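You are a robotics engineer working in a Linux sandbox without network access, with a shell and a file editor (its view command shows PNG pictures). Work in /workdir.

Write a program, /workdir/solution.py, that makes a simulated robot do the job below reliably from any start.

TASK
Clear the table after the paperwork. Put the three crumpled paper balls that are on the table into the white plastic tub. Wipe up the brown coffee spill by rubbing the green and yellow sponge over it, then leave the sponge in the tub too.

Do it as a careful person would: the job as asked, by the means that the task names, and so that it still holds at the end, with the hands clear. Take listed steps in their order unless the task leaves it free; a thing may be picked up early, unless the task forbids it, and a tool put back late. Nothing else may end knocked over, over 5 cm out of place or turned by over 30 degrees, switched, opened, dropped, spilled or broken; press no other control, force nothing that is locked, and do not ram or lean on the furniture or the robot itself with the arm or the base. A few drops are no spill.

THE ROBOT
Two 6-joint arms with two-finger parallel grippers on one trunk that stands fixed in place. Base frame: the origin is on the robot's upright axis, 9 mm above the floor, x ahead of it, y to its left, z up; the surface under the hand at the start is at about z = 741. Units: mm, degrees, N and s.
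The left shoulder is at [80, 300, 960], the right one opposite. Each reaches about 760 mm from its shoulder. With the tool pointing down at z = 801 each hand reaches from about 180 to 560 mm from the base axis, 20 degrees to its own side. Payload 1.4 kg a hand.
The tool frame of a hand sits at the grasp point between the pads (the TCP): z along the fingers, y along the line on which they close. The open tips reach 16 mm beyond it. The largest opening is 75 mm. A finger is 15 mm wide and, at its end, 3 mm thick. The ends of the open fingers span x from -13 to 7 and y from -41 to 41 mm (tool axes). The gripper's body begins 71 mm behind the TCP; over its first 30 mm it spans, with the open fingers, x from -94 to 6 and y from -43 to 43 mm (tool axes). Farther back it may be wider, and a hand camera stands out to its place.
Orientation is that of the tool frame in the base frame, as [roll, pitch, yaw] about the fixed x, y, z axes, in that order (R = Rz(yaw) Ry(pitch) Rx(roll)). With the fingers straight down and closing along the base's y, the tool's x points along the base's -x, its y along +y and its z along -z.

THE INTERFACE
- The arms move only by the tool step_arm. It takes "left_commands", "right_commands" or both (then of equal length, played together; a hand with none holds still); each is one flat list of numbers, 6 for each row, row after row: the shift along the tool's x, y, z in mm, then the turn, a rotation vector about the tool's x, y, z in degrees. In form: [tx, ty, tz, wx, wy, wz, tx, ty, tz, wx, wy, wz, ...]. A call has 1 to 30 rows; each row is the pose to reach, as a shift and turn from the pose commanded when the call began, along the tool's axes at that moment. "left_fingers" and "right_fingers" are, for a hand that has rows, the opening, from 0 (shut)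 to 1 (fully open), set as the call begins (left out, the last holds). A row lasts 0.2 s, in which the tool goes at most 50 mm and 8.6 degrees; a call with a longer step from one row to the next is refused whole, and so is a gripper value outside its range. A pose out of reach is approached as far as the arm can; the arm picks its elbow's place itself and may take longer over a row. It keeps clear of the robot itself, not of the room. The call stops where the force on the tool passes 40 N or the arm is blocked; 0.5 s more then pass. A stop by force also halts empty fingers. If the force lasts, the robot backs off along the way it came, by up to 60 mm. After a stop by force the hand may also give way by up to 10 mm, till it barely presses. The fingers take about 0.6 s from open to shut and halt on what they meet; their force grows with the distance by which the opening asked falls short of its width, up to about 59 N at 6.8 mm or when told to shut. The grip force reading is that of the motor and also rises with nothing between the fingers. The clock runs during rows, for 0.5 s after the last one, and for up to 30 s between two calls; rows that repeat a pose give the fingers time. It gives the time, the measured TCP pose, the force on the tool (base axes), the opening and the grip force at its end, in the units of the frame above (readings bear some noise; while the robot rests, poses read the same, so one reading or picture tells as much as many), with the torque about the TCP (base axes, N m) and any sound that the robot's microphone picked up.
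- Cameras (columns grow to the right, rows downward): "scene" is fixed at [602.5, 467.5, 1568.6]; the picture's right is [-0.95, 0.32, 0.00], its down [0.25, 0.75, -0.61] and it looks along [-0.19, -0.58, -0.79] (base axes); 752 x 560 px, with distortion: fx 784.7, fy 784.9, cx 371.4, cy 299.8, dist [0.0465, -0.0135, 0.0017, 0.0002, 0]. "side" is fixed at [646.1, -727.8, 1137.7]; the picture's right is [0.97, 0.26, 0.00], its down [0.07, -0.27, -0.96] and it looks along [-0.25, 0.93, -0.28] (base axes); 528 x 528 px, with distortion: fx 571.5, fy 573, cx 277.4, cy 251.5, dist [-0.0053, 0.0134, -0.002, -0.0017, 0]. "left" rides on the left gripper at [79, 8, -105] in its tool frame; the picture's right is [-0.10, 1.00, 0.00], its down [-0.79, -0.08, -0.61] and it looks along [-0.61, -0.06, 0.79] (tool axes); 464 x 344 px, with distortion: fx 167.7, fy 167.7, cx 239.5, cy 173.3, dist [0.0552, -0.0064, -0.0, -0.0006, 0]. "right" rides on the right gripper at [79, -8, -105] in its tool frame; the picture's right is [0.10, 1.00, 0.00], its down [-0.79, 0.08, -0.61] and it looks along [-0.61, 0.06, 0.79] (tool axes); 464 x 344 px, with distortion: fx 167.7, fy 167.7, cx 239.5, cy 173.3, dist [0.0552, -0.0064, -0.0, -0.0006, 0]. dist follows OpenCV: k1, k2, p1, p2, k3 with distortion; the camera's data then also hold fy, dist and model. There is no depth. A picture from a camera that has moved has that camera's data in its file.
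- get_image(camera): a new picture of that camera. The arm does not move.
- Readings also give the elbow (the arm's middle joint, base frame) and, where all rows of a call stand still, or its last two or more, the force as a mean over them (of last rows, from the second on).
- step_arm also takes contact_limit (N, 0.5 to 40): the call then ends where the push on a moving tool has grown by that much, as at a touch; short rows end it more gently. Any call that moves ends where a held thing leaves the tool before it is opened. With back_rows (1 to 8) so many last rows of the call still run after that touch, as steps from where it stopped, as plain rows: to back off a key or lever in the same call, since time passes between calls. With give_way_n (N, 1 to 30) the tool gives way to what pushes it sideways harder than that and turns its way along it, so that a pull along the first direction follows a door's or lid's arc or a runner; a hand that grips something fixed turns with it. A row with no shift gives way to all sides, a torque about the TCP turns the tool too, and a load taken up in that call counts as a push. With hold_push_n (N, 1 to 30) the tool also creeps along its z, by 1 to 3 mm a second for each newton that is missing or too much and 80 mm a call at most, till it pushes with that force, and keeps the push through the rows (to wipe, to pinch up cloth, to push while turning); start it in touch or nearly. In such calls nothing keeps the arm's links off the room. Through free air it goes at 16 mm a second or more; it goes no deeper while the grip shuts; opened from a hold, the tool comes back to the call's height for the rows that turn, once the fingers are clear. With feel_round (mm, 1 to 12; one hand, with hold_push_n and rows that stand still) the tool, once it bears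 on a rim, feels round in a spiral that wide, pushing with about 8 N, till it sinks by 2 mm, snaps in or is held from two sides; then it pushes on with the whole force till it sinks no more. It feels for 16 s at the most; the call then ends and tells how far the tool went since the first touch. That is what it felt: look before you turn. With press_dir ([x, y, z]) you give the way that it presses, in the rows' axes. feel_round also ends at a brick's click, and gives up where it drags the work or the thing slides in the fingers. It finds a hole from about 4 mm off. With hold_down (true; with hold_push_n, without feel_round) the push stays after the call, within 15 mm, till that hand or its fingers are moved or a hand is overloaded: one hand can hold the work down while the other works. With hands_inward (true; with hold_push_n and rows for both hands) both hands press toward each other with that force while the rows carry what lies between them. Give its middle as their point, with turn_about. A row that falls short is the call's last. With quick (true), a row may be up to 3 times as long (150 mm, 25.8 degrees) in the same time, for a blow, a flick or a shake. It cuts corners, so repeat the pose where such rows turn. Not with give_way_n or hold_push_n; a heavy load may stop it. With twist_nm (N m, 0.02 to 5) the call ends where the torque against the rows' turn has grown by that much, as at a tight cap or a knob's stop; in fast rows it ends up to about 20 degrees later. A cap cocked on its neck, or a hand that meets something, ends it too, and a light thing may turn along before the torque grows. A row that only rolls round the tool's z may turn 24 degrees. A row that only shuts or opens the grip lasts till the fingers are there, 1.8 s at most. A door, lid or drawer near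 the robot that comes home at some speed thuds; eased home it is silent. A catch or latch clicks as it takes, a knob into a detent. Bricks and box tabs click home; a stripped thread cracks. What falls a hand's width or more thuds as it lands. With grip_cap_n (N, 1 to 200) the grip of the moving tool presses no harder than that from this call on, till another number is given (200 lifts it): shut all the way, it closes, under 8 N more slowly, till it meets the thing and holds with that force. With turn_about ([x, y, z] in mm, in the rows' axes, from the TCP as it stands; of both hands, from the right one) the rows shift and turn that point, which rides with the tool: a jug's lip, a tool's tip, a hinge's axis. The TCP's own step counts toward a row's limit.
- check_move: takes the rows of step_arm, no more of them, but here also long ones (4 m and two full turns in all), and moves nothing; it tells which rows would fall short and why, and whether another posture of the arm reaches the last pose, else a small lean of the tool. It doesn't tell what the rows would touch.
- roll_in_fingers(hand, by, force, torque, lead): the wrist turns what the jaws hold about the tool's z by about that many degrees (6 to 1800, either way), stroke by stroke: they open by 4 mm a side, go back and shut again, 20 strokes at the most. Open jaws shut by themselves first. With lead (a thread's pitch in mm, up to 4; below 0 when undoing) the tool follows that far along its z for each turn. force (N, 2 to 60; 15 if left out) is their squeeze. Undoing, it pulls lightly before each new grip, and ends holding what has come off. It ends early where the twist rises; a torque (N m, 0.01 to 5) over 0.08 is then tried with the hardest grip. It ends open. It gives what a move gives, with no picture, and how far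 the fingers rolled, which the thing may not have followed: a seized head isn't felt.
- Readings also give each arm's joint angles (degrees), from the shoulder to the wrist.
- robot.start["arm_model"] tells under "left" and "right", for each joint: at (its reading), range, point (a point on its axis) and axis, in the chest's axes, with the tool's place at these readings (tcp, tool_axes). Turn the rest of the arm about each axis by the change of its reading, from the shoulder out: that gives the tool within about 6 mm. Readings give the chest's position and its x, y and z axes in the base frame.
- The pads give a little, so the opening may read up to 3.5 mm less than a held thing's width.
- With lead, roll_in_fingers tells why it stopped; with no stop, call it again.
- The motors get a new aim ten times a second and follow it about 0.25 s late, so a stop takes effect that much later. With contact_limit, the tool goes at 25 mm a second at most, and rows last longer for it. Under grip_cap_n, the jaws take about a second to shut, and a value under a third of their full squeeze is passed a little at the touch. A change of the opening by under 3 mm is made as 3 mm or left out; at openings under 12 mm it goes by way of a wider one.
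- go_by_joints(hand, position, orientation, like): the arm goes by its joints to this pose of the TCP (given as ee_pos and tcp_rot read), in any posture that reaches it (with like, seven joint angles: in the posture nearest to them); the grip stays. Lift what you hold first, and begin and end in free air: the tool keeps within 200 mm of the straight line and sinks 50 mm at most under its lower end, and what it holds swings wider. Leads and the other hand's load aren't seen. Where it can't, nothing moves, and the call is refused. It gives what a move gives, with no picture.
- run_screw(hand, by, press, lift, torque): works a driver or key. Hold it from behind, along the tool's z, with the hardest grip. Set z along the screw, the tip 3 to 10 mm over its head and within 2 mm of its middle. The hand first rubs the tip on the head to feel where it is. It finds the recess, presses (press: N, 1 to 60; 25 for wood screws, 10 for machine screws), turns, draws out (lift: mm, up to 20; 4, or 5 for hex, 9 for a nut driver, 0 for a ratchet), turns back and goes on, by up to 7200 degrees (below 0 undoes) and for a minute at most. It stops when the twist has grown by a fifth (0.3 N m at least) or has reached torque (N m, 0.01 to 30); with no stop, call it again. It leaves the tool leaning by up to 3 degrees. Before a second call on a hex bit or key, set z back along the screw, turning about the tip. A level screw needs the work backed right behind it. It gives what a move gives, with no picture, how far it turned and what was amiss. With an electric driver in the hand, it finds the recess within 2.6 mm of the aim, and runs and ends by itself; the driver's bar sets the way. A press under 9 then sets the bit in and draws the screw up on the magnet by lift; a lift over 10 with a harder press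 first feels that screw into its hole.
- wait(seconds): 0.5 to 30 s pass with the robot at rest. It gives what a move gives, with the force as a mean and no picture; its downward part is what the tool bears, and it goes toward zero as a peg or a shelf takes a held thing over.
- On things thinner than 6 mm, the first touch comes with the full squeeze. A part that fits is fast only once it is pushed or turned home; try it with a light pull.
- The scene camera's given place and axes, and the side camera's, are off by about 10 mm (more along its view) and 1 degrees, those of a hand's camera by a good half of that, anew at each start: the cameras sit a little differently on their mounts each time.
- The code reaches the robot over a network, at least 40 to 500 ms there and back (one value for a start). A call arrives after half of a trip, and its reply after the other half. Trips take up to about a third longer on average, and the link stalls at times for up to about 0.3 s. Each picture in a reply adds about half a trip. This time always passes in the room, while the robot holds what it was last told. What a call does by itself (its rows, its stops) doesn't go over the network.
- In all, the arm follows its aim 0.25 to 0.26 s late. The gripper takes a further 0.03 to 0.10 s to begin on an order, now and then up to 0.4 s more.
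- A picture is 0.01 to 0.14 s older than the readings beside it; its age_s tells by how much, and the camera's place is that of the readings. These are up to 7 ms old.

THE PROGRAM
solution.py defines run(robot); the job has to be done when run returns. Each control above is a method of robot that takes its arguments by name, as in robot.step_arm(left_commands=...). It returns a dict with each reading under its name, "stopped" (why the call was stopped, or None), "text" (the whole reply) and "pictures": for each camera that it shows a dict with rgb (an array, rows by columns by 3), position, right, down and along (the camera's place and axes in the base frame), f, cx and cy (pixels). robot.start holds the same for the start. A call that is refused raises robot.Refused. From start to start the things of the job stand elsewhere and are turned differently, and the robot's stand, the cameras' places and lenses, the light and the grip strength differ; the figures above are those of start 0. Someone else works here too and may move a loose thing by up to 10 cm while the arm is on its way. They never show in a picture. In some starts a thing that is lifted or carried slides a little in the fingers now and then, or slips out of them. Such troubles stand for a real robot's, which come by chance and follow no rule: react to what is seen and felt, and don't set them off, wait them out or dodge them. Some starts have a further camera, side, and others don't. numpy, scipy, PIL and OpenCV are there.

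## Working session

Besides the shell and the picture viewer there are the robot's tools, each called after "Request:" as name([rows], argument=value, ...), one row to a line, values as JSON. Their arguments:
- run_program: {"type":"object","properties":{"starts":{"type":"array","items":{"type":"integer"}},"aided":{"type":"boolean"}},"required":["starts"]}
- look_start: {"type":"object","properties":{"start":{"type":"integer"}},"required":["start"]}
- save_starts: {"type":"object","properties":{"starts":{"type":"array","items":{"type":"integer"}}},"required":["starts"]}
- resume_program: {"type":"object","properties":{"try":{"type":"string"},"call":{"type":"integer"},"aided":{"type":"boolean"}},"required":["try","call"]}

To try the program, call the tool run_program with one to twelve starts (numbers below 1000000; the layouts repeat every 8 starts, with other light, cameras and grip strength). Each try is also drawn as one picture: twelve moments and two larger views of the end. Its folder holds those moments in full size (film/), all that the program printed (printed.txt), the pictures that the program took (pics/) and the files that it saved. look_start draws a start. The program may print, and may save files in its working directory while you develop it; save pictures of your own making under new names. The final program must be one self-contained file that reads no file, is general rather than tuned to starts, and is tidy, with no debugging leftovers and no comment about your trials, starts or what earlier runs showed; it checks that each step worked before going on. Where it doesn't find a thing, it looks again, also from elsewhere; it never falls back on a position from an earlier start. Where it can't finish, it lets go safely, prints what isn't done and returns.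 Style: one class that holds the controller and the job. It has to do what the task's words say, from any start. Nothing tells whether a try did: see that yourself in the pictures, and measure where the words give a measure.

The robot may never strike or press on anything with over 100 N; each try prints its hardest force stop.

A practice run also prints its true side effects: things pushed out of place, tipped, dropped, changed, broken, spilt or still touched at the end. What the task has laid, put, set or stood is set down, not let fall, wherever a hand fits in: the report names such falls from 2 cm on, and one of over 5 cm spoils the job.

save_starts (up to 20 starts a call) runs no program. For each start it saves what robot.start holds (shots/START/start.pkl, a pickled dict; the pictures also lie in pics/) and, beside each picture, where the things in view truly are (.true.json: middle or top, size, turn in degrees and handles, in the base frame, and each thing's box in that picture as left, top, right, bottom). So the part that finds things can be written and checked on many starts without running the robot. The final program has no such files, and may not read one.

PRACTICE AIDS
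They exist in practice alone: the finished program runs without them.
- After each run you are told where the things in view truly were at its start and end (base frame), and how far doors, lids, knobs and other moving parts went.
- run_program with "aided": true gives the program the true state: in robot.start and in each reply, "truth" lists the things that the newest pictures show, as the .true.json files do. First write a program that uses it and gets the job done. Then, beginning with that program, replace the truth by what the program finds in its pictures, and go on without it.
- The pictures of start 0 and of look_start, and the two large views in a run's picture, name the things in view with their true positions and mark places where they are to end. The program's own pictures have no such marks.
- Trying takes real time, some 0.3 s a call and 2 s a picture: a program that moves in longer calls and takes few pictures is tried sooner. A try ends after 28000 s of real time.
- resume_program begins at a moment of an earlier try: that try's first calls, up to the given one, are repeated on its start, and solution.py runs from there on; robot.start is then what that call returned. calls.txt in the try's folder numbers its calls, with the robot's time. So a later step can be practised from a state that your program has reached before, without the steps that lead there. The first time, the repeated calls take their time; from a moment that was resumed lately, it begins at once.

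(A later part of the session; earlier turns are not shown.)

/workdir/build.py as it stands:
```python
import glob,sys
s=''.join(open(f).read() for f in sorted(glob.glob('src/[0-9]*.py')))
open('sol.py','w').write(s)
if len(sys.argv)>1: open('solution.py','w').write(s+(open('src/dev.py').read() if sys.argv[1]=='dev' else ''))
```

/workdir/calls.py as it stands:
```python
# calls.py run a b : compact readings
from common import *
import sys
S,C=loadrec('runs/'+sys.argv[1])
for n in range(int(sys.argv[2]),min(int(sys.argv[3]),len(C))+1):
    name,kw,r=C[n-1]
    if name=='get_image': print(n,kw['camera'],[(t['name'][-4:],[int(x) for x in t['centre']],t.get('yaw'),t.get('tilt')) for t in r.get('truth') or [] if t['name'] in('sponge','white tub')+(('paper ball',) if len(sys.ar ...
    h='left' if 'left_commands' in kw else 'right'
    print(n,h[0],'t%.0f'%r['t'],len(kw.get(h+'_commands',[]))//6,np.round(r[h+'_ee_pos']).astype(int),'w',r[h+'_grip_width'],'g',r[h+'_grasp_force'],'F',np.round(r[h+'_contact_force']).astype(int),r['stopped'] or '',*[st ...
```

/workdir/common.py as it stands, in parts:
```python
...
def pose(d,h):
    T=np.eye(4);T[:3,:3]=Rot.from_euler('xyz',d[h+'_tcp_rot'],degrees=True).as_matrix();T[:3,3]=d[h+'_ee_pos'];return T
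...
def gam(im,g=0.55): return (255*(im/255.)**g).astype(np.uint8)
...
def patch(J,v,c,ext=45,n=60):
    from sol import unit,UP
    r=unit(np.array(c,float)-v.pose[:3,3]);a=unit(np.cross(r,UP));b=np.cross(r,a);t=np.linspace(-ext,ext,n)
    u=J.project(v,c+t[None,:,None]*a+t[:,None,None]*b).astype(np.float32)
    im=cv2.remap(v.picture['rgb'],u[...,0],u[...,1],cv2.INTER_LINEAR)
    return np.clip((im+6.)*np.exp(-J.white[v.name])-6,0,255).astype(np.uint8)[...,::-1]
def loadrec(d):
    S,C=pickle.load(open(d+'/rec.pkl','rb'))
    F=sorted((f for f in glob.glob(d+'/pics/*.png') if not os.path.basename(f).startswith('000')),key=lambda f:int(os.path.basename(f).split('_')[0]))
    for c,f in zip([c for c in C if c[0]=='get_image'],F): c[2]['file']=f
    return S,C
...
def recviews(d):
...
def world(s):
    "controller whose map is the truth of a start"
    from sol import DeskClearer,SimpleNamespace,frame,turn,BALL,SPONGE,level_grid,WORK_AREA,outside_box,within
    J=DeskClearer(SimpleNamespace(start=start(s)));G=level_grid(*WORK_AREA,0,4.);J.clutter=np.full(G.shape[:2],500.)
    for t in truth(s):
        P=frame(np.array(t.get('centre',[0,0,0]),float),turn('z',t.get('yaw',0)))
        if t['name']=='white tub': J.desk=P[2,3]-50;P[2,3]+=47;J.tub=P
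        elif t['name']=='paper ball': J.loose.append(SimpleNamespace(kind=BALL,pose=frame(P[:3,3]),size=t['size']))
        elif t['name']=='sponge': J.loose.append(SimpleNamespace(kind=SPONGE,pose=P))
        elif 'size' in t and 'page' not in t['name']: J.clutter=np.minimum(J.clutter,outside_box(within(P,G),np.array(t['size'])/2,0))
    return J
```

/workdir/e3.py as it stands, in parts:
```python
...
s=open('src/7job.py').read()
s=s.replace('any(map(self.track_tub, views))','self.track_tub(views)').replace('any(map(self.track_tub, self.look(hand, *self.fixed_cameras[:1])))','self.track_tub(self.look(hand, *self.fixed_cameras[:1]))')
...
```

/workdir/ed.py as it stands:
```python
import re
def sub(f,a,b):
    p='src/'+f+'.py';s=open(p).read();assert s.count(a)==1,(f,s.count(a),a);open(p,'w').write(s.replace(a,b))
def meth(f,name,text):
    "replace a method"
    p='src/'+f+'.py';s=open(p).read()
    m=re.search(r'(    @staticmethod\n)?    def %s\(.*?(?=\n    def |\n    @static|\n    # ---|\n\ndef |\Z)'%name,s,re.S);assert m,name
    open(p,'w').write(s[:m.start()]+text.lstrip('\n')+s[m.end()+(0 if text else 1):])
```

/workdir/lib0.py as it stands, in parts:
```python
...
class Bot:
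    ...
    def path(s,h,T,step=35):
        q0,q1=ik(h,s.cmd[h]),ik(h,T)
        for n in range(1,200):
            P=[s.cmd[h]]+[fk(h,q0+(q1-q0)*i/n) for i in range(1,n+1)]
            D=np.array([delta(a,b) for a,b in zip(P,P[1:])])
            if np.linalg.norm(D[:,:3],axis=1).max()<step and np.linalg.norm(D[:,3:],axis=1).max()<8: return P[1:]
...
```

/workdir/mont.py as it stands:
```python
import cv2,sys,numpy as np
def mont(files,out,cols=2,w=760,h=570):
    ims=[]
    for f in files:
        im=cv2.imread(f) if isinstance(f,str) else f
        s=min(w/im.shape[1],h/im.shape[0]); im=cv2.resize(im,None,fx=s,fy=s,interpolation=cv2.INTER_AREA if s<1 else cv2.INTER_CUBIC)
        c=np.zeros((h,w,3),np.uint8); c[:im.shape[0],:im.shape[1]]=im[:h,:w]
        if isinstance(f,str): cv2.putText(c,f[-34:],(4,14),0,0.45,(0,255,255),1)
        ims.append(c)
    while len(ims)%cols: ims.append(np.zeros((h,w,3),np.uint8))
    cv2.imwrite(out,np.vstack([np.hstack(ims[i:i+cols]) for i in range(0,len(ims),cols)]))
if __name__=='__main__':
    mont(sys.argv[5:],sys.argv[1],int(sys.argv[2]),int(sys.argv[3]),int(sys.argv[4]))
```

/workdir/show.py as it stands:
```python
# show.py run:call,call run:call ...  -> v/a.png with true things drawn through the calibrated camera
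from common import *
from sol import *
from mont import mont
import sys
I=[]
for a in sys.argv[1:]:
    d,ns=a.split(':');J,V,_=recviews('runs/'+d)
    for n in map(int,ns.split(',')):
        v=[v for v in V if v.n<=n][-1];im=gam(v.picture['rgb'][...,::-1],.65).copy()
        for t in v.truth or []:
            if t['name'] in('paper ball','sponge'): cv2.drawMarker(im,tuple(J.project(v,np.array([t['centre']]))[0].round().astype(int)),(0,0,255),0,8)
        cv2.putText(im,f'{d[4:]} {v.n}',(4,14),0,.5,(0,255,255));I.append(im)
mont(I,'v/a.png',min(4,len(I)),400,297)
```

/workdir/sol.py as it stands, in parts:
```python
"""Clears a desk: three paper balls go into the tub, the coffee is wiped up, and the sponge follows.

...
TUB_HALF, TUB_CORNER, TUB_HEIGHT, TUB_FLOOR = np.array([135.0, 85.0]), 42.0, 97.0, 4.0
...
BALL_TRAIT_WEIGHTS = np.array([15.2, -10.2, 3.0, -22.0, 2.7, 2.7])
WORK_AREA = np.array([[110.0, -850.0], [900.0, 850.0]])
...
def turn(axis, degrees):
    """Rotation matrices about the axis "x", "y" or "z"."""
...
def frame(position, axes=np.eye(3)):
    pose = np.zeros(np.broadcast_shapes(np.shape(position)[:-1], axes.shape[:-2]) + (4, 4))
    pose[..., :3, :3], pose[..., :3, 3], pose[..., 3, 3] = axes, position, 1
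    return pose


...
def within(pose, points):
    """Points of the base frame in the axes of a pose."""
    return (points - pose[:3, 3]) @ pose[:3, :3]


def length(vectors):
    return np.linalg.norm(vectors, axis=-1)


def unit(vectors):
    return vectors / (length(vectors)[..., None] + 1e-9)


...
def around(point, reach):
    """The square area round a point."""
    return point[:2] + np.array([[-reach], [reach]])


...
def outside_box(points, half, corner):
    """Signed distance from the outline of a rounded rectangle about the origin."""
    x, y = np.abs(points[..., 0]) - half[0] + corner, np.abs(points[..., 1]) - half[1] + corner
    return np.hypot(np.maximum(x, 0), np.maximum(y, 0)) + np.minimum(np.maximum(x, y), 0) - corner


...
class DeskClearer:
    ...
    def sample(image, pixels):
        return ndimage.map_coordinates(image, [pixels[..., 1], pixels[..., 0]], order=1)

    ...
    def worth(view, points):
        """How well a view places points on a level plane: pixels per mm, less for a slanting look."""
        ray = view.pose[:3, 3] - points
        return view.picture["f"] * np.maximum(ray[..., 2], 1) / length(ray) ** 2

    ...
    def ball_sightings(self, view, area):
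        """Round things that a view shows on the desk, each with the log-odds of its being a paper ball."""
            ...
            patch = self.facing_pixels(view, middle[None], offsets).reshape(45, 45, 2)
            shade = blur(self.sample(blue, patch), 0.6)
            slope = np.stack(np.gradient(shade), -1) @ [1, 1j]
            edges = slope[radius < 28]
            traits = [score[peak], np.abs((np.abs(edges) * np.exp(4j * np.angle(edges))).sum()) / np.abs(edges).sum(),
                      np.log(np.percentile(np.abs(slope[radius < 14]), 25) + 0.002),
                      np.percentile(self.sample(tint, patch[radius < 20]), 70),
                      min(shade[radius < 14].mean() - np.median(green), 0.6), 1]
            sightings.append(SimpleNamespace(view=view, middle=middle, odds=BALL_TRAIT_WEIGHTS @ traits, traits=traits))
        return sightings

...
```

```bash
cd /workdir && cat > ev <<'E'
#!/bin/bash
# events of note in a run
./lg $1 ${2:-120} | grep 'STOP\|-> False\|-> None $\|take_stock\|relay\|count_in\|coffee_left\|Error\|sound\|thud' | grep -v ' rub ' | sed 's/stopped in row [0-9]* ([a-z]* hand)://; s/; the commanded.*//; s/take_stock -> None/stock/; s/coffee_left \[.*\] -> arr/cof/; s/ v[0-9.]*//g' | tail -n +2 | tr '\n' ' '; echo
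E
chmod +x ev; for s in 105 109 110 115 124 130; do echo -n "$s: "; ./ev 011_start$s; done
```

```text
105: #134 count_in_tub kind3 -> 3  #153 relay [ 282 -377 756] -> None  #172 relay [ 282 -377 756] -> None  #198 cof(0, 3)   #208 heard:thud #210 count_in_tub kind1 -> 1  
109: #63 refind [right, scene] -> None  #63 pick_up right B(524 -77 779) -> False None #92 count_in_tub kind3 -> 2  #108 stock [B(525 -82 778), S(285 -36 772|56 t0) s1.0][ 424 -157 757] #136 count_in_tub kind3 -> 3  #163 cof(0, 3)  #180 count_in_tub kind1 -> 1  
110: #112 count_in_tub kind3 -> 3  #140 cof(20, 3)  #151 cof(0, 3)  #158 relay [430 220 838] -> None  #188 count_in_tub kind1 -> 1  
115: #73 close_look right B(731 -85 773) -> None  #122 count_in_tub kind3 -> 3  #150 cof(0, 3)  #167 count_in_tub kind1 -> 1  
124: #62 refind [right, scene] -> None  #62 pick_up right B(541 -213 777) -> False None #91 count_in_tub kind3 -> 2  #108 stock [B(538 -210 777), S(273 -54 770|165 t0) s0.8][ 426 -160 755] #111 refind [right, scene] -> None  #111 pick_up right B(538 -210 777) -> False None #115 count_in_tub kind3 -> 2  #132 stock [B(538 -211 777), S(273 -54 770|165 t0) s0.8][ 426 -160 755] #147 pick_up left B(538 -211 777) -> False None #161 pick_up left B(537 -213 774) -> False None #166 refind [right, scene] -> None  #166 pick_up right B(536 -219 776) -> False None #170 count_in_tub kind3 -> 2  #189 stock [B(529 -231 777), S(273 -54 770|165 t0) s0.8][ 426 -160 755] #204 pick_up left B(529 -231 777) -> False None #236 count_in_tub kind3 -> 3  #263 cof(109, 3)  #275 cof(0, 3)  #282 relay [360 155 852] -> None  #312 count_in_tub kind1 -> 1  
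130: #116 count_in_tub kind3 -> 4  #144 cof(0, 3)  #151 relay [357 167 857] -> None  #181 count_in_tub kind1 -> 1  
```

```bash
cd /workdir && python - <<'E'
from common import *
from sol import *
np.set_printoptions(precision=2,suppress=True,linewidth=200)
for d,ns,c in(('109',(62,63),(532,-83)),('124',(61,62,110,165),(549,-213)),('115',(73,),(722,-96))):
    J,V,_=recviews('runs/011_start'+d)
    for v in V:
        if v.n in ns: print(d,v.n,v.name,J.white[v.name],[(s.middle[:2].round(),round(s.odds,1),np.array(s.traits[:5]),round(J.worth(v,s.middle),2)) for s in J.ball_sightings(v,around(np.array(c),50))])
E
python t26.py 680 011_start124; python calls.py 011_start105 202 210; python show.py 011_start109:62 011_start124:61,141 011_start105:210
```

```text
109 62 right [-0.11 -0.02  0.13] [(array([ 483., -130.]), np.float64(-13.9), array([ 0.37,  0.58, -2.98,  0.32, -0.09]), np.float64(0.62)), (array([525., -78.]), np.float64(0.7), array([ 0.92,  0.1 , -3.94,  0.17,  0.23]), np.float64(0.52))]
109 63 scene [-0.11 -0.03  0.14] [(array([530., -80.]), np.float64(-0.5), array([ 0.72,  0.07, -3.01,  0.2 ,  0.  ]), np.float64(0.73))]
124 61 right [-0.14 -0.03  0.17] [(array([ 539., -203.]), np.float64(-0.4), array([ 0.7 ,  0.05, -3.15,  0.16, -0.08]), np.float64(0.49)), (array([ 584., -202.]), np.float64(-5.9), array([ 0.62,  0.54, -2.13,  0.18, -0.8 ]), np.float64(0.42))]
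124 62 scene [-0.14 -0.04  0.17] [(array([ 548., -208.]), np.float64(-3.4), array([ 0.69,  0.13, -3.09,  0.19, -0.62]), np.float64(0.63))]
124 110 right [-0.14 -0.03  0.17] [(array([ 539., -203.]), np.float64(-0.9), array([ 0.69,  0.1 , -3.07,  0.16, -0.08]), np.float64(0.5)), (array([ 585., -199.]), np.float64(-5.0), array([ 0.64,  0.47, -2.16,  0.2 , -0.7 ]), np.float64(0.42))]
124 165 right [-0.14 -0.03  0.17] [(array([ 526., -229.]), np.float64(2.1), array([ 0.93,  0.03, -3.44,  0.16, -0.2 ]), np.float64(0.51)), (array([ 590., -258.]), np.float64(-9.2), array([ 0.49,  0.71, -2.18,  0.18, -0.56]), np.float64(0.41)), (array([ 590., -204.]), np.float64(-5.0), array([ 0.66,  0.68, -1.86,  0.15, -0.66]), np.float64(0.4))]
115 73 right [-0.09 -0.04  0.13] [(array([757., -53.]), np.float64(-2.3), array([ 0.63,  0.23, -3.03,  0.16,  0.22]), np.float64(0.35))]
011_start124 144 l p-5.9 r709 t60 est [-11.   5.  -2.] ball [  2. -13. -19.] w 0.0 75.0
011_start124 158 l p-5.9 r711 t58 est [-9.  7. -2.] ball [  5. -17. -11.] w 0.6 75.0
011_start124 201 l p-5.9 r716 t58 est [-6.  9. -2.] ball [  0. -21. -12.] w 0.0 75.0
202 right [(' tub', [462, -106, 806], 142.0, 0), ('onge', [495, -133, 921], None, None)]
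203 r t422 8 [ 499 -137  859] w 34.9 g 10.7 F [0 0 2] 
204 r t424 7 [ 504 -136  810] w 35.3 g 12.3 F [2 2 6] 
205 r t426 4 [ 502 -137  800] w 68.0 g 0.3 F [0 1 2] 
206 r t428 6 [ 490 -145  833] w 68.0 g 0.8 F [ 5  4 -2] 
207 r t429 6 [ 488 -146  905] w 68.0 g 0.5 F [ 0  0 -2] 
208 r t431 4 [ 488 -146  906] w 74.9 g 0.0 F [ 0  0 -2]  thud
209 r t436 23 [ 438 -121  938] w 74.9 g 0.1 F [4 3 1] 
210 right [(' tub', [462, -105, 806], 141.0, 0), ('onge', [505, -124, 790], None, None)]
```

View /workdir/v/a.png

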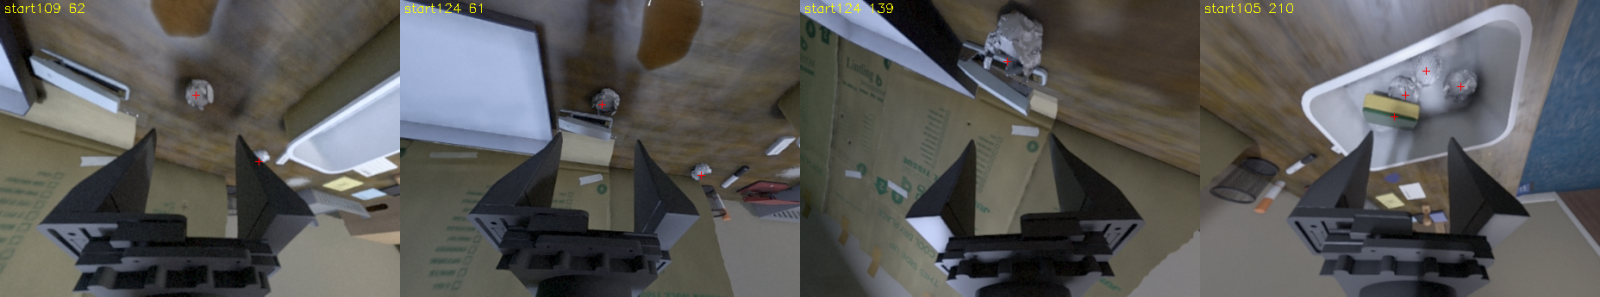

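```bash
cd /workdir && ./lg 011_start124 130 | awk '/ plan /{p=$0;next} /close_look/{print p} {print}' | sed 's/close_look [a-z]* [BS]([^)]*)[^>]*>/close/; s/ F\[.*//' | awk -F'[# ]' '$2>=135&&$2<=158'; head -1 runs/011_start124/log.txt | sed 's/.*(3/(3/'; cat > t28.py <<'E'
# ball sightings of all recorded views with labels -> v/sight.pkl
from common import *
from sol import *
from multiprocessing import Pool
def f(d):
    J,V,V0=recviews(d);R=[];z=J.tub[2,3];seen=set()
    for v in V:
        if not v.truth: continue
        B=[np.array(t['centre']) for t in v.truth if t['name']=='paper ball']
        key=(v.name,tuple((v.pose[:3,3]//25).astype(int)),len([b for b in B if outside_box(within(J.tub,b),TUB_HALF,40)>0]))
        if key in seen: continue
        seen.add(key)
        for t in v.truth:
            if t['name']=='white tub' and 'yaw' in t: J.tub=frame(np.r_[t['centre'][:2],z],turn('z',t['yaw']))
        if any(t['name'] in('paper ball','sponge') and t['centre'][2]>J.desk+70 for t in v.truth): continue
        for s in J.ball_sightings(v,WORK_AREA):
            ray=unit(s.middle-v.pose[:3,3]);e=min([length(np.cross(b-s.middle,ray)) for b in B],default=99)
            if e<24 or e>45: R.append((d[5:],v.n,v.name,e<24,J.worth(v,s.middle),s.traits,patch(J,v,s.middle)))
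    return R
R=sum(Pool(2).map(f,[d for d in sorted(glob.glob('runs/0*')) if os.path.exists(d+'/rec.pkl')]),[])
pickle.dump(R,open('v/sight.pkl','wb'));print(len(R),sum(r[3] for r in R))
E
python - <<'E'
from ed import *
sub('4find',"traits=traits))","traits=traits + [np.median(self.sample(c, patch[radius < 18])) for c in (blue - red, green - (red + blue) / 2)] + [np.median(self.sample(c, patch[radius > 30])) - np.median(self.sample(c, patch[radius < 18])) for c in (blue - red, blue)]))")
E
python build.py; time python t28.py
```

```text
#136 refind [left, scene] -> B(541 -209 777) v2.6 
#136 plan l(552 -204 792|-7 t63) c10.3 T13.4 
#139 close (537 -213 774) 
#144 fing left 0 16.0 w=0.0 f=40.8 tool (553 -211 797|-7 t66) trail [ -7 2 -16]
#147 pick_up left B(538 -211 777) v5.2 -> False None
#150 refind [left, scene] -> B(538 -218 777) v1.9 
#150 plan l(548 -213 792|-7 t63) c10.2 T13.3 
#153 close (536 -219 776) 
#158 fing left 0 16.0 w=0.6 f=0.0 tool (548 -215 789|-7 t64) trail [-3 -1 -4]
(360 154 852|5 t0){'left': [-3.8, -7.8, -1.5, -5.9, -0.6, 5.0], 'right': [3.9, 6.8, -0.7, -1.6, -1.0, -1.1]}
12281 955
real	1m15.754s
user	2m10.936s
sys	0m6.293s
```

```bash
cd /workdir && cat > t29.py <<'E'
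from common import *
from sol import *
from mont import mont
np.set_printoptions(precision=2,suppress=True,linewidth=200)
R=pickle.load(open('v/sight.pkl','rb'));R=[r for r in R if r[4]>.2];X=np.array([r[5] for r in R]);y=np.array([r[3] for r in R])
print(len(y),y.sum(),'pos pct\n',np.percentile(X[y],[5,50,95],axis=0))
def fit(F,name):
    f=lambda w:np.logaddexp(0,-(2*y-1)*(F@w))@np.where(y,2,1)+.002*w@w
    w=optimize.minimize(f,np.zeros(F.shape[1])).x;o=F@w;print(name,'loss %.0f'%f(w),w,'FN',(o[y]<0).sum(),'FP',(o[~y]>0).sum());return o
o=X[:,:6]@BALL_TRAIT_WEIGHTS;print('old FN',(o[y]<0).sum(),(o[y]<-3).sum(),'FP',(o[~y]>0).sum(),(o[~y]>-3).sum())
fit(X[:,:6],'same');fit(X[:,:8],'+signed');fit(X[:,[0,1,2,3,4,5,8,9]],'+contrast');o=fit(X,'all')
i=np.argsort(np.where(y,o,99))[:16];j=np.argsort(np.where(y,99,-o))[:32]
mont([gam(R[k][6]) for k in np.r_[i,j]],'v/a.png',16,64,64);print(o[i],o[j])
E
python t29.py
```

```text
5511 646 pos pct
 [[ 0.65  0.03 -4.17  0.03  0.03  1.   -0.09 -0.02 -0.61 -1.56]
 [ 0.87  0.12 -3.54  0.05  0.6   1.    0.01 -0.01 -0.44 -1.17]
 [ 0.93  0.3  -2.47  0.15  0.6   1.    0.08 -0.   -0.15 -0.63]]
old FN 39 15 FP 5 149
same loss 284 [ 12.34 -12.31   3.2  -17.74   1.81   7.08] FN 22 FP 35
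+signed loss 272 [ 12.99 -12.37   3.12 -13.74   1.85   5.93   5.88 -17.63] FN 22 FP 31
+contrast loss 272 [ 10.19 -12.26   3.24 -18.16   1.44   7.69  -1.61  -0.85] FN 24 FP 35
all loss 260 [ 10.83 -12.25   3.17 -14.16   1.44   6.53   6.11 -20.07  -1.48  -0.9 ] FN 22 FP 34
[-14.74  -8.29  -6.89  -3.91  -3.54  -3.51  -3.15  -2.94  -2.92  -2.79  -2.69  -1.93  -1.85  -1.71  -1.52  -1.22] [3.21 3.03 1.53 1.48 1.43 1.25 1.13 1.02 0.83 0.79 0.78 0.77 0.69 0.66 0.66 0.59 0.53 0.48 0.43 0.41 0.36 0.35 0.27 0.25 0.25 0.23 0.17 0.15 0.15 0.12 0.11 0.07]
```

View /workdir/v/a.png

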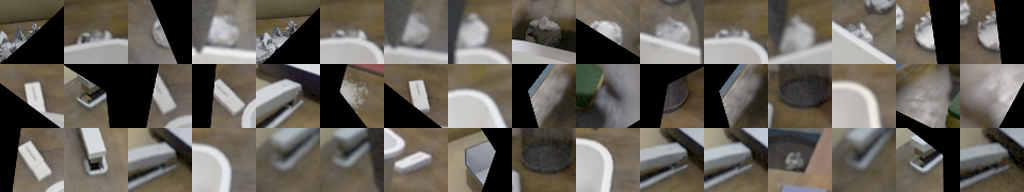

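```bash
cd /workdir && cat src/1head.py src/2arm.py src/6move.py
```

```text
"""Clears a desk: three paper balls go into the tub, the coffee is wiped up, and the sponge follows.

Lengths are in mm and angles in degrees. Poses are 4 x 4 matrices in the base frame. A "posture" is
[azimuth, shoulder, elbow, wrist pitch, wrist swing, wrist roll] of one arm.
"""
from contextlib import suppress
from types import SimpleNamespace

import cv2
import numpy as np
from scipy import ndimage, optimize
from scipy.spatial.transform import Rotation

HANDS = ("left", "right")
UP = np.array([0.0, 0.0, 1.0])
FINGERS_DOWN = np.diag([-1.0, 1.0, -1.0])

# The robot.
SHOULDER_OFFSET = 20.0
LINKS = np.array([264.0, 252.2, 74.0])
ELBOW_STRAIGHT, LEAST_BEND = 13.74, 7.0
WRIST_TO_TCP = np.array([44.0, 0.0, 166.3])
POSTURE_MIN = np.array([-110.0, -40.0, 21.0, -86.0, -60.0, -114.0])
POSTURE_MAX = np.array([110.0, 114.0, 168.0, 86.0, 60.0, 114.0])
LOOKOUT = np.array([0.0, 5.0, 75.0, 84.0, 0.0, 0.0])
FOLDED = np.array([0.0, -20.0, 115.0, 84.0, 0.0, 0.0])
SURVEY = np.array([[0, 0, 105, 45, 0, 0], [-25, 5, 75, 84, 0, 0], [15, 5, 75, 84, 0, 0], [0, 25, 65, 84, 0, 70],
                   [0, 30, 55, 80, 0, 0], [0, 25, 65, 84, 0, -70]], float)
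FULL_OPENING = 75.0
BASE_PLATE = np.array([[-60.0, -405.0, 835.0], [172.0, 405.0, 895.0]])
# Outline of an open finger as the hand's camera sees it, in tool axes.
FINGER_OUTLINE = np.array([(7, 62, -52), (7, 49.5, -22), (7, 43.5, 0), (7, 40.5, 15), (6, 37.5, 16),
                           (-6, 37.5, 16), (-21, 38, -3), (-38, 39, -26), (-50, 39.5, -33)])

# Edges of a finger (y from its pad) and of the rest of the hand (one half), in tool axes.
FINGER_EDGES = np.array([(7, 0, -60), (7, 0, 16), (7, 3, 16), (7, 6, 0), (7, 12, -22), (7, 26, -60), (-95, 10, -58),
                         (-95, 4, -50), (-60, 8, -39), (-38, 8, -26), (-21, 6, -3), (-6, 3, 16)], float)
BODY_EDGES = np.array([(-94, 0, -62), (-94, 44, -62), (-94, 44, -90), (8, 44, -90), (8, 0, -90), (8, 0, -62),
                       (8, 44, -62), (-24, 20, -100), (-24, 20, -190), (-16, 0, -190), (-16, 5, -106), (72, 8, -106),
                       (78, 23, -100), (100, 23, -116), (100, 0, -116), (88, 0, -136), (88, 23, -136)], float)
FAST, SLOW = 235.0, 90.0
HOVER, STANDOFF = 135.0, 60.0
WIPE_PUSH, WIPE_OVERRUN = 4.0, 28.0
# Costs of plans: what it is worth to set a thing down and take it anew, and what is not worth trying.
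REGRASP, HOPELESS = 9.0, 60.0

# The things.
DESK_HEIGHT_GUESS = 745.0
TUB_HALF, TUB_CORNER, TUB_HEIGHT, TUB_FLOOR = np.array([135.0, 85.0]), 42.0, 97.0, 4.0
BALL = SimpleNamespace(count=3, half=np.array([26.0, 26.0, 22.0]), corner=26.0, squeeze=16.0, release=60.0)
SPONGE = SimpleNamespace(count=1, half=np.array([45.0, 30.0, 15.0]), corner=8.0, squeeze=14.0, release=68.0)
BALL_PATCH = 2600.0
HELD_WIDTHS = (10.0, 66.0)
# Log-odds of a paper ball from its roundness, squareness of edges, roughness, tint and brightness, and a constant.
BALL_TRAIT_WEIGHTS = np.array([15.2, -10.2, 3.0, -22.0, 2.7, 2.7])
WORK_AREA = np.array([[110.0, -850.0], [900.0, 850.0]])
CLUTTER_CELL, CLUTTER_HEIGHT = 4.0, 48.0


def turn(axis, degrees):
    """Rotation matrices about the axis "x", "y" or "z"."""
    angle = np.radians(degrees)
    k = "xyz".index(axis)
    i, j = (k + 1) % 3, (k + 2) % 3
    matrix = np.zeros(np.shape(angle) + (3, 3))
    matrix[..., k, k] = 1
    matrix[..., i, i] = matrix[..., j, j] = np.cos(angle)
    matrix[..., j, i] = np.sin(angle)
    matrix[..., i, j] = -np.sin(angle)
    return matrix


def frame(position, axes=np.eye(3)):
    pose = np.zeros(np.broadcast_shapes(np.shape(position)[:-1], axes.shape[:-2]) + (4, 4))
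    pose[..., :3, :3], pose[..., :3, 3], pose[..., 3, 3] = axes, position, 1
    return pose


def nudge(step):
    """The pose that a shift and a rotation vector stand for."""
    return frame(step[..., :3], Rotation.from_rotvec(step[..., 3:], degrees=True).as_matrix())


def step_between(a, b):
    """Shift and rotation vector from pose a to pose b, in the axes of a."""
    change = np.linalg.inv(a) @ b
    return np.concatenate([change[..., :3, 3], Rotation.from_matrix(change[..., :3, :3]).as_rotvec(degrees=True)], -1)


def shifted(pose, shift):
    return frame(pose[..., :3, 3] + shift, pose[..., :3, :3])


def apart(a, b):
    return length(a[:3, 3] - b[:3, 3])


def yaw_of(pose):
    return np.degrees(np.arctan2(-pose[0, 1], pose[1, 1]))


def carry(pose, points):
    """Points that are given in the axes of a pose, or of many poses."""
    return points @ np.swapaxes(pose[..., :3, :3], -1, -2) + pose[..., None, :3, 3]


def within(pose, points):
    """Points of the base frame in the axes of a pose."""
    return (points - pose[:3, 3]) @ pose[:3, :3]


def length(vectors):
    return np.linalg.norm(vectors, axis=-1)


def unit(vectors):
    return vectors / (length(vectors)[..., None] + 1e-9)


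def blur(image, sigma):
    return cv2.GaussianBlur(np.asarray(image, np.float32), (0, 0), sigma)


def combinations(*ranges):
    return np.stack(np.meshgrid(*ranges, indexing="ij"), -1).reshape(-1, len(ranges)).astype(float)


def around(point, reach):
    """The square area round a point."""
    return point[:2] + np.array([[-reach], [reach]])


def shortfall(value, wanted, scale):
    """A cost that grows as a value falls short of what is wanted."""
    return (np.maximum(wanted - value, 0) / scale) ** 2


def level_grid(low, high, z, cell):
    """Points of a level plane, indexed by x and then y."""
    x, y = np.meshgrid(np.arange(low[0], high[0], cell), np.arange(low[1], high[1], cell), indexing="ij")
    return np.stack([x, y, np.full(x.shape, z)], -1)


def outside_box(points, half, corner):
    """Signed distance from the outline of a rounded rectangle about the origin."""
    x, y = np.abs(points[..., 0]) - half[0] + corner, np.abs(points[..., 1]) - half[1] + corner
    return np.hypot(np.maximum(x, 0), np.maximum(y, 0)) + np.minimum(np.maximum(x, y), 0) - corner


def outside_block(beside, above):
    """Signed distance from an upright block, given those from its outline and from its top."""
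    return np.hypot(np.maximum(beside, 0), np.maximum(above, 0)) + np.minimum(np.maximum(beside, above), 0)


def trace(corners, spacing):
    """Evenly spaced points along a chain of corners, and the chain's direction at each."""
    run = np.r_[0, np.cumsum(length(np.diff(corners, axis=0)))]
    stops = np.arange(spacing / 2, run[-1] - 0.1, spacing)
    here, ahead = (np.stack([np.interp(at, run, c) for c in corners.T], -1) for at in (stops, stops + 0.1))
    return here, unit(ahead - here)


def box_outline(half, corner, spacing):
    """Points and directions round a level rounded rectangle, counter-clockwise."""
    spokes = turn("z", np.add.outer([0, 90, 180, 270], np.linspace(0.1, 89.9, 10)).ravel())[:, :, 0]
    corners = np.sign(spokes) * np.r_[half - corner, 0] + corner * spokes
    return trace(np.r_[corners, corners[:1]], spacing)


RIM, RIM_RUN = box_outline(TUB_HALF, TUB_CORNER, 8.0)


class DeskClearer:
    """Controls both arms, finds the things with the cameras and does the job."""

    def __init__(self, robot):
        self.robot = robot
        self.reading = robot.start
        pictures = robot.start["pictures"]
        self.fixed_cameras = [name for name in pictures if name not in HANDS]
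        self.error = {name: np.zeros(6) for name in pictures}
        self.white = {name: np.array([-0.1, -0.03, 0.13]) for name in pictures}
        self.shoulder = {hand: self.shoulder_of(robot.start, hand) for hand in HANDS}
        self.aim = {hand: self.read_pose(hand) for hand in HANDS}
        self.told_mount = {hand: np.linalg.inv(self.aim[hand]) @ self.told_pose(pictures[hand]) for hand in HANDS}
        self.mount = dict(self.told_mount)
        self.desk = DESK_HEIGHT_GUESS
        self.tub = self.clutter = self.held = None
        self.spill = np.empty((0, 3))
        self.searches, self.dropped = 0, False
        self.loose, self.stowed, self.failed_grasps = [], [], []

    # ------------------------------------------------------------------ kinematics

    @staticmethod
    def shoulder_of(start, hand):
        """The point of the arm's upright first axis that is level with its second."""
        first, second = start["arm_model"][hand]["point"][:2]
        return np.array(start["chest position"]) + [first[0], first[1], second[2]]

    def wrist_of(self, hand, poses):
        """The wrist's place from the shoulder, the arm's azimuth, and the tool's pitch, swing and roll."""
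        wrist = poses[..., :3, 3] - poses[..., :3, :3] @ WRIST_TO_TCP - self.shoulder[hand]
        azimuth = np.degrees(np.arctan2(wrist[..., 1], wrist[..., 0]))
        m = turn("z", -azimuth) @ poses[..., :3, :3] @ FINGERS_DOWN
        angles = [np.arctan2(m[..., 0, 2], m[..., 2, 2]), -np.arcsin(np.clip(m[..., 1, 2], -1, 1)),
                  np.arctan2(m[..., 1, 0], m[..., 1, 1])]
        return wrist, azimuth, np.degrees(np.stack(angles, -1))

    @staticmethod
    def tool_axes(azimuth, pitch, swing, roll):
        return turn("z", azimuth) @ turn("y", pitch) @ turn("x", swing) @ turn("z", roll) @ FINGERS_DOWN

    def posture_of(self, hand, poses):
        """Inverse kinematics; a pose beyond reach gives an elbow that is just outside its limits."""
        wrist, azimuth, angles = self.wrist_of(hand, poses)
        pitch, swing, roll = np.moveaxis(angles, -1, 0)
        upper, fore, last = LINKS
        out = length(wrist[..., :2]) - SHOULDER_OFFSET + last * np.sin(np.radians(pitch))
        up = wrist[..., 2] + last * np.cos(np.radians(pitch))
        stretch = (out ** 2 + up ** 2 - upper ** 2 - fore ** 2) / (2 * upper * fore)
        bend = np.arccos(np.clip(stretch, -1, np.cos(np.radians(LEAST_BEND))))
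        shoulder = np.degrees(np.arctan2(out, up) - np.arctan2(fore * np.sin(bend), upper + fore * np.cos(bend)))
        elbow = np.degrees(bend) + ELBOW_STRAIGHT
        return np.stack([azimuth, shoulder, elbow, 180 + pitch - shoulder - elbow, swing, roll], -1)

    def link_ends(self, hand, postures):
        """Shoulder, elbow, end of the forearm and wrist."""
        slopes = np.radians(np.cumsum(postures[..., 1:4], -1) - [0, ELBOW_STRAIGHT, 0])
        links = LINKS[:, None] * np.stack([np.sin(slopes), 0 * slopes, np.cos(slopes)], -1)
        ends = np.cumsum(np.concatenate([0 * links[..., :1, :], links], -2), -2) + [SHOULDER_OFFSET, 0, 0]
        return carry(frame(self.shoulder[hand], turn("z", postures[..., 0])), ends)

    def pose_of(self, hand, postures):
        axes = self.tool_axes(postures[..., 0], postures[..., 1:4].sum(-1) - 180, postures[..., 4], postures[..., 5])
        return frame(self.link_ends(hand, postures)[..., 3, :] + axes @ WRIST_TO_TCP, axes)

    def corrected(self, hand, poses, error):
        """Poses with a shift and an error in the wrist's pitch, swing and roll added."""
        _, azimuth, angles = self.wrist_of(hand, poses)
        return frame(poses[..., :3, 3] + error[:3], self.tool_axes(azimuth, *np.moveaxis(angles + error[3:], -1, 0)))

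    def posture_for(self, hand, poses):
        """The postures that truly bring the tool to these poses."""
        return self.posture_of(hand, self.corrected(hand, poses, -self.error[hand]))

    def true_pose(self, hand, postures):
        return self.corrected(hand, self.pose_of(hand, postures), self.error[hand])

    def read_pose(self, hand):
        axes = Rotation.from_euler("xyz", self.reading[hand + "_tcp_rot"], degrees=True).as_matrix()
        return frame(self.reading[hand + "_ee_pos"], axes)

    def tool(self, hand):
        """Where the tool truly is now."""
        return self.corrected(hand, self.read_pose(hand), self.error[hand])

    def opening(self, hand):
        return self.reading[hand + "_grip_width"]

    def azimuth(self, hand, point):
        x, y = point[:2] - self.shoulder[hand][:2]
        return np.degrees(np.arctan2(y, x))

    def arm_solids(self, hand, posture, opening, own_camera):
        """Corners of convex solids that enclose an arm; for its own camera only the gripper, and tightly."""
        tool = self.true_pose(hand, posture)
        if own_camera:
            finger = np.array([(9, -2, 18), (9, 5, 18), (-8, -2, 18), (9, 29, -60), (9, -2, -60), (-66, -2, -60)])
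            fingers = [(finger + [0, opening / 2, 0]) * [1, side, 1] for side in (-1, 1)]
            return [carry(tool, solid) for solid in fingers + [combinations([-95, 9], [-66, 66], [-50, -130])]]
        parts = [combinations([-12, 15], [-52, 52], [24, -50]), combinations([-102, 15], [-72, 72], [-25, -90]),
                 combinations([-85, -5], [-40, 40], [-90, -200]), combinations([0, 110], [-28, 28], [-95, -140])]
        ends = self.link_ends(hand, posture)
        cube = combinations(*[[-1, 1]] * 3) @ turn("z", posture[0]).T
        links = [np.r_[ends[i] + size * cube, ends[i + 1] + size * cube] for i, size in enumerate((42, 58, 62))]
        return [carry(tool, part) for part in parts] + links


    # ------------------------------------------------------------------ moving

    def aimed_posture(self, hand):
        return self.posture_of(hand, self.aim[hand])

    def chain(self, hand, postures, steps):
        """Finely spaced postures from the commanded one through these."""
        corners = np.r_[[self.aimed_posture(hand)], np.clip(postures, POSTURE_MIN, POSTURE_MAX)]
        return np.concatenate(np.linspace(corners[:-1], corners[1:], steps, axis=1))

    def follow(self, hand, postures, speed, **options):
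        """Leads an arm through postures, easing in and out; tells whether it went all the way."""
        path = self.pose_of(hand, self.chain(hand, postures, 500))
        steps = step_between(path[:-1], path[1:])
        effort = np.cumsum(np.maximum(length(steps[:, :3]) / (0.2 * speed), length(steps[:, 3:]) / 7.5))
        share = np.linspace(0, 1, int(1.5 * effort[-1]) + 3)[1:]
        rows = path[1:][np.searchsorted(effort, effort[-1] * share * share * (3 - 2 * share))]
        for part in np.split(rows, range(30, len(rows), 30)):
            commands = step_between(self.aim[hand], part).ravel().tolist()
            self.reading = self.robot.step_arm(**{hand + "_commands": commands}, **options)
            self.aim[hand] = part[-1]
            if self.reading["stopped"] or "out of reach" in self.reading["text"]:
                self.aim[hand] = path[length(step_between(self.read_pose(hand), path) * [1, 1, 1, 4, 4, 4]).argmin()]
            if self.reading["stopped"]:
                return False
        return True

    def glide(self, hand, goal, speed=SLOW, **options):
        """Moves the tool straight to a pose, allowing for how far it trails its command."""
        target, read, aim = self.corrected(hand, goal, -self.error[hand]), self.read_pose(hand), self.aim[hand]
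        trail = np.clip(aim[:3, 3] - read[:3, 3], -15, 15)
        line = aim @ nudge(np.linspace(0, step_between(aim, shifted(target, trail)), 7)[1:])
        return self.follow(hand, self.posture_of(hand, line), speed, **options)

    def rise(self, hand):
        """Lifts the tool straight up, clear of everything on the desk, as far as the arm allows."""
        tool = self.tool(hand)
        stages = shifted(tool, np.arange(10, self.desk + 30 + HOVER - tool[2, 3], 10)[:, None] * UP)
        if len(stages) > 1:
            self.follow(hand, self.posture_for(hand, stages), 1.5 * SLOW)

    def travel(self, hand, posture):
        """Takes an arm to a posture over the things on the desk, by the shortest way that is clear."""
        start = self.aimed_posture(hand)
        points = self.hand_points(self.opening(hand))
        if self.held and self.held.hand == hand:
            points = np.r_[points, self.load_points(self.held)]
        ends = np.array([start, posture])
        high = ends * [1, 0, 0, 0, 1, 1] + LOOKOUT

        def cost(lift):
            swept = carry(self.true_pose(hand, self.chain(hand, way(lift), 25)), points)
            gaps = np.minimum(self.gap_to_furniture(swept), swept[..., 2] - self.desk - 70).min(1)
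            return lift + shortfall(gaps.min(), min(gaps[0], gaps[-1], 30), 8)

        def way(lift):
            return np.r_[ends + lift * (high - ends), [posture]]

        arrived = self.follow(hand, way(min((0, 0.15, 0.3, 0.6, 1), key=cost)), 0.8 * FAST if self.held else FAST)
        self.bound_trail(hand, -12, 12)
        return arrived

    def bound_trail(self, hand, least, most):
        """Corrects the reckoned command after stops and pressing: in free air it lies this near to the tool."""
        trail = (self.aim[hand] - self.read_pose(hand))[:3, 3]
        self.aim[hand] = shifted(self.aim[hand], np.clip(trail, least, most) - trail)

    def park(self, hand, **options):
        """Folds an arm out to its side, out of the way of the other and of the cameras."""
        parked = FOLDED + [75 * np.sign(self.shoulder[hand][1]), 0, 0, 0, 0, 0]
        if np.abs(self.aimed_posture(hand) - parked).max() > 3:
            self.rise(hand)
            self.follow(hand, [LOOKOUT + [self.aimed_posture(hand)[0], 0, 10, 0, 0, 0], parked], FAST, **options)

    def set_fingers(self, hand, opening, squeeze=200.0):
        self.reading = self.robot.step_arm(**{hand + "_commands": [0.0] * 6 * (4 if opening else 8),
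                                              hand + "_fingers": opening / FULL_OPENING}, grip_cap_n=squeeze)
```

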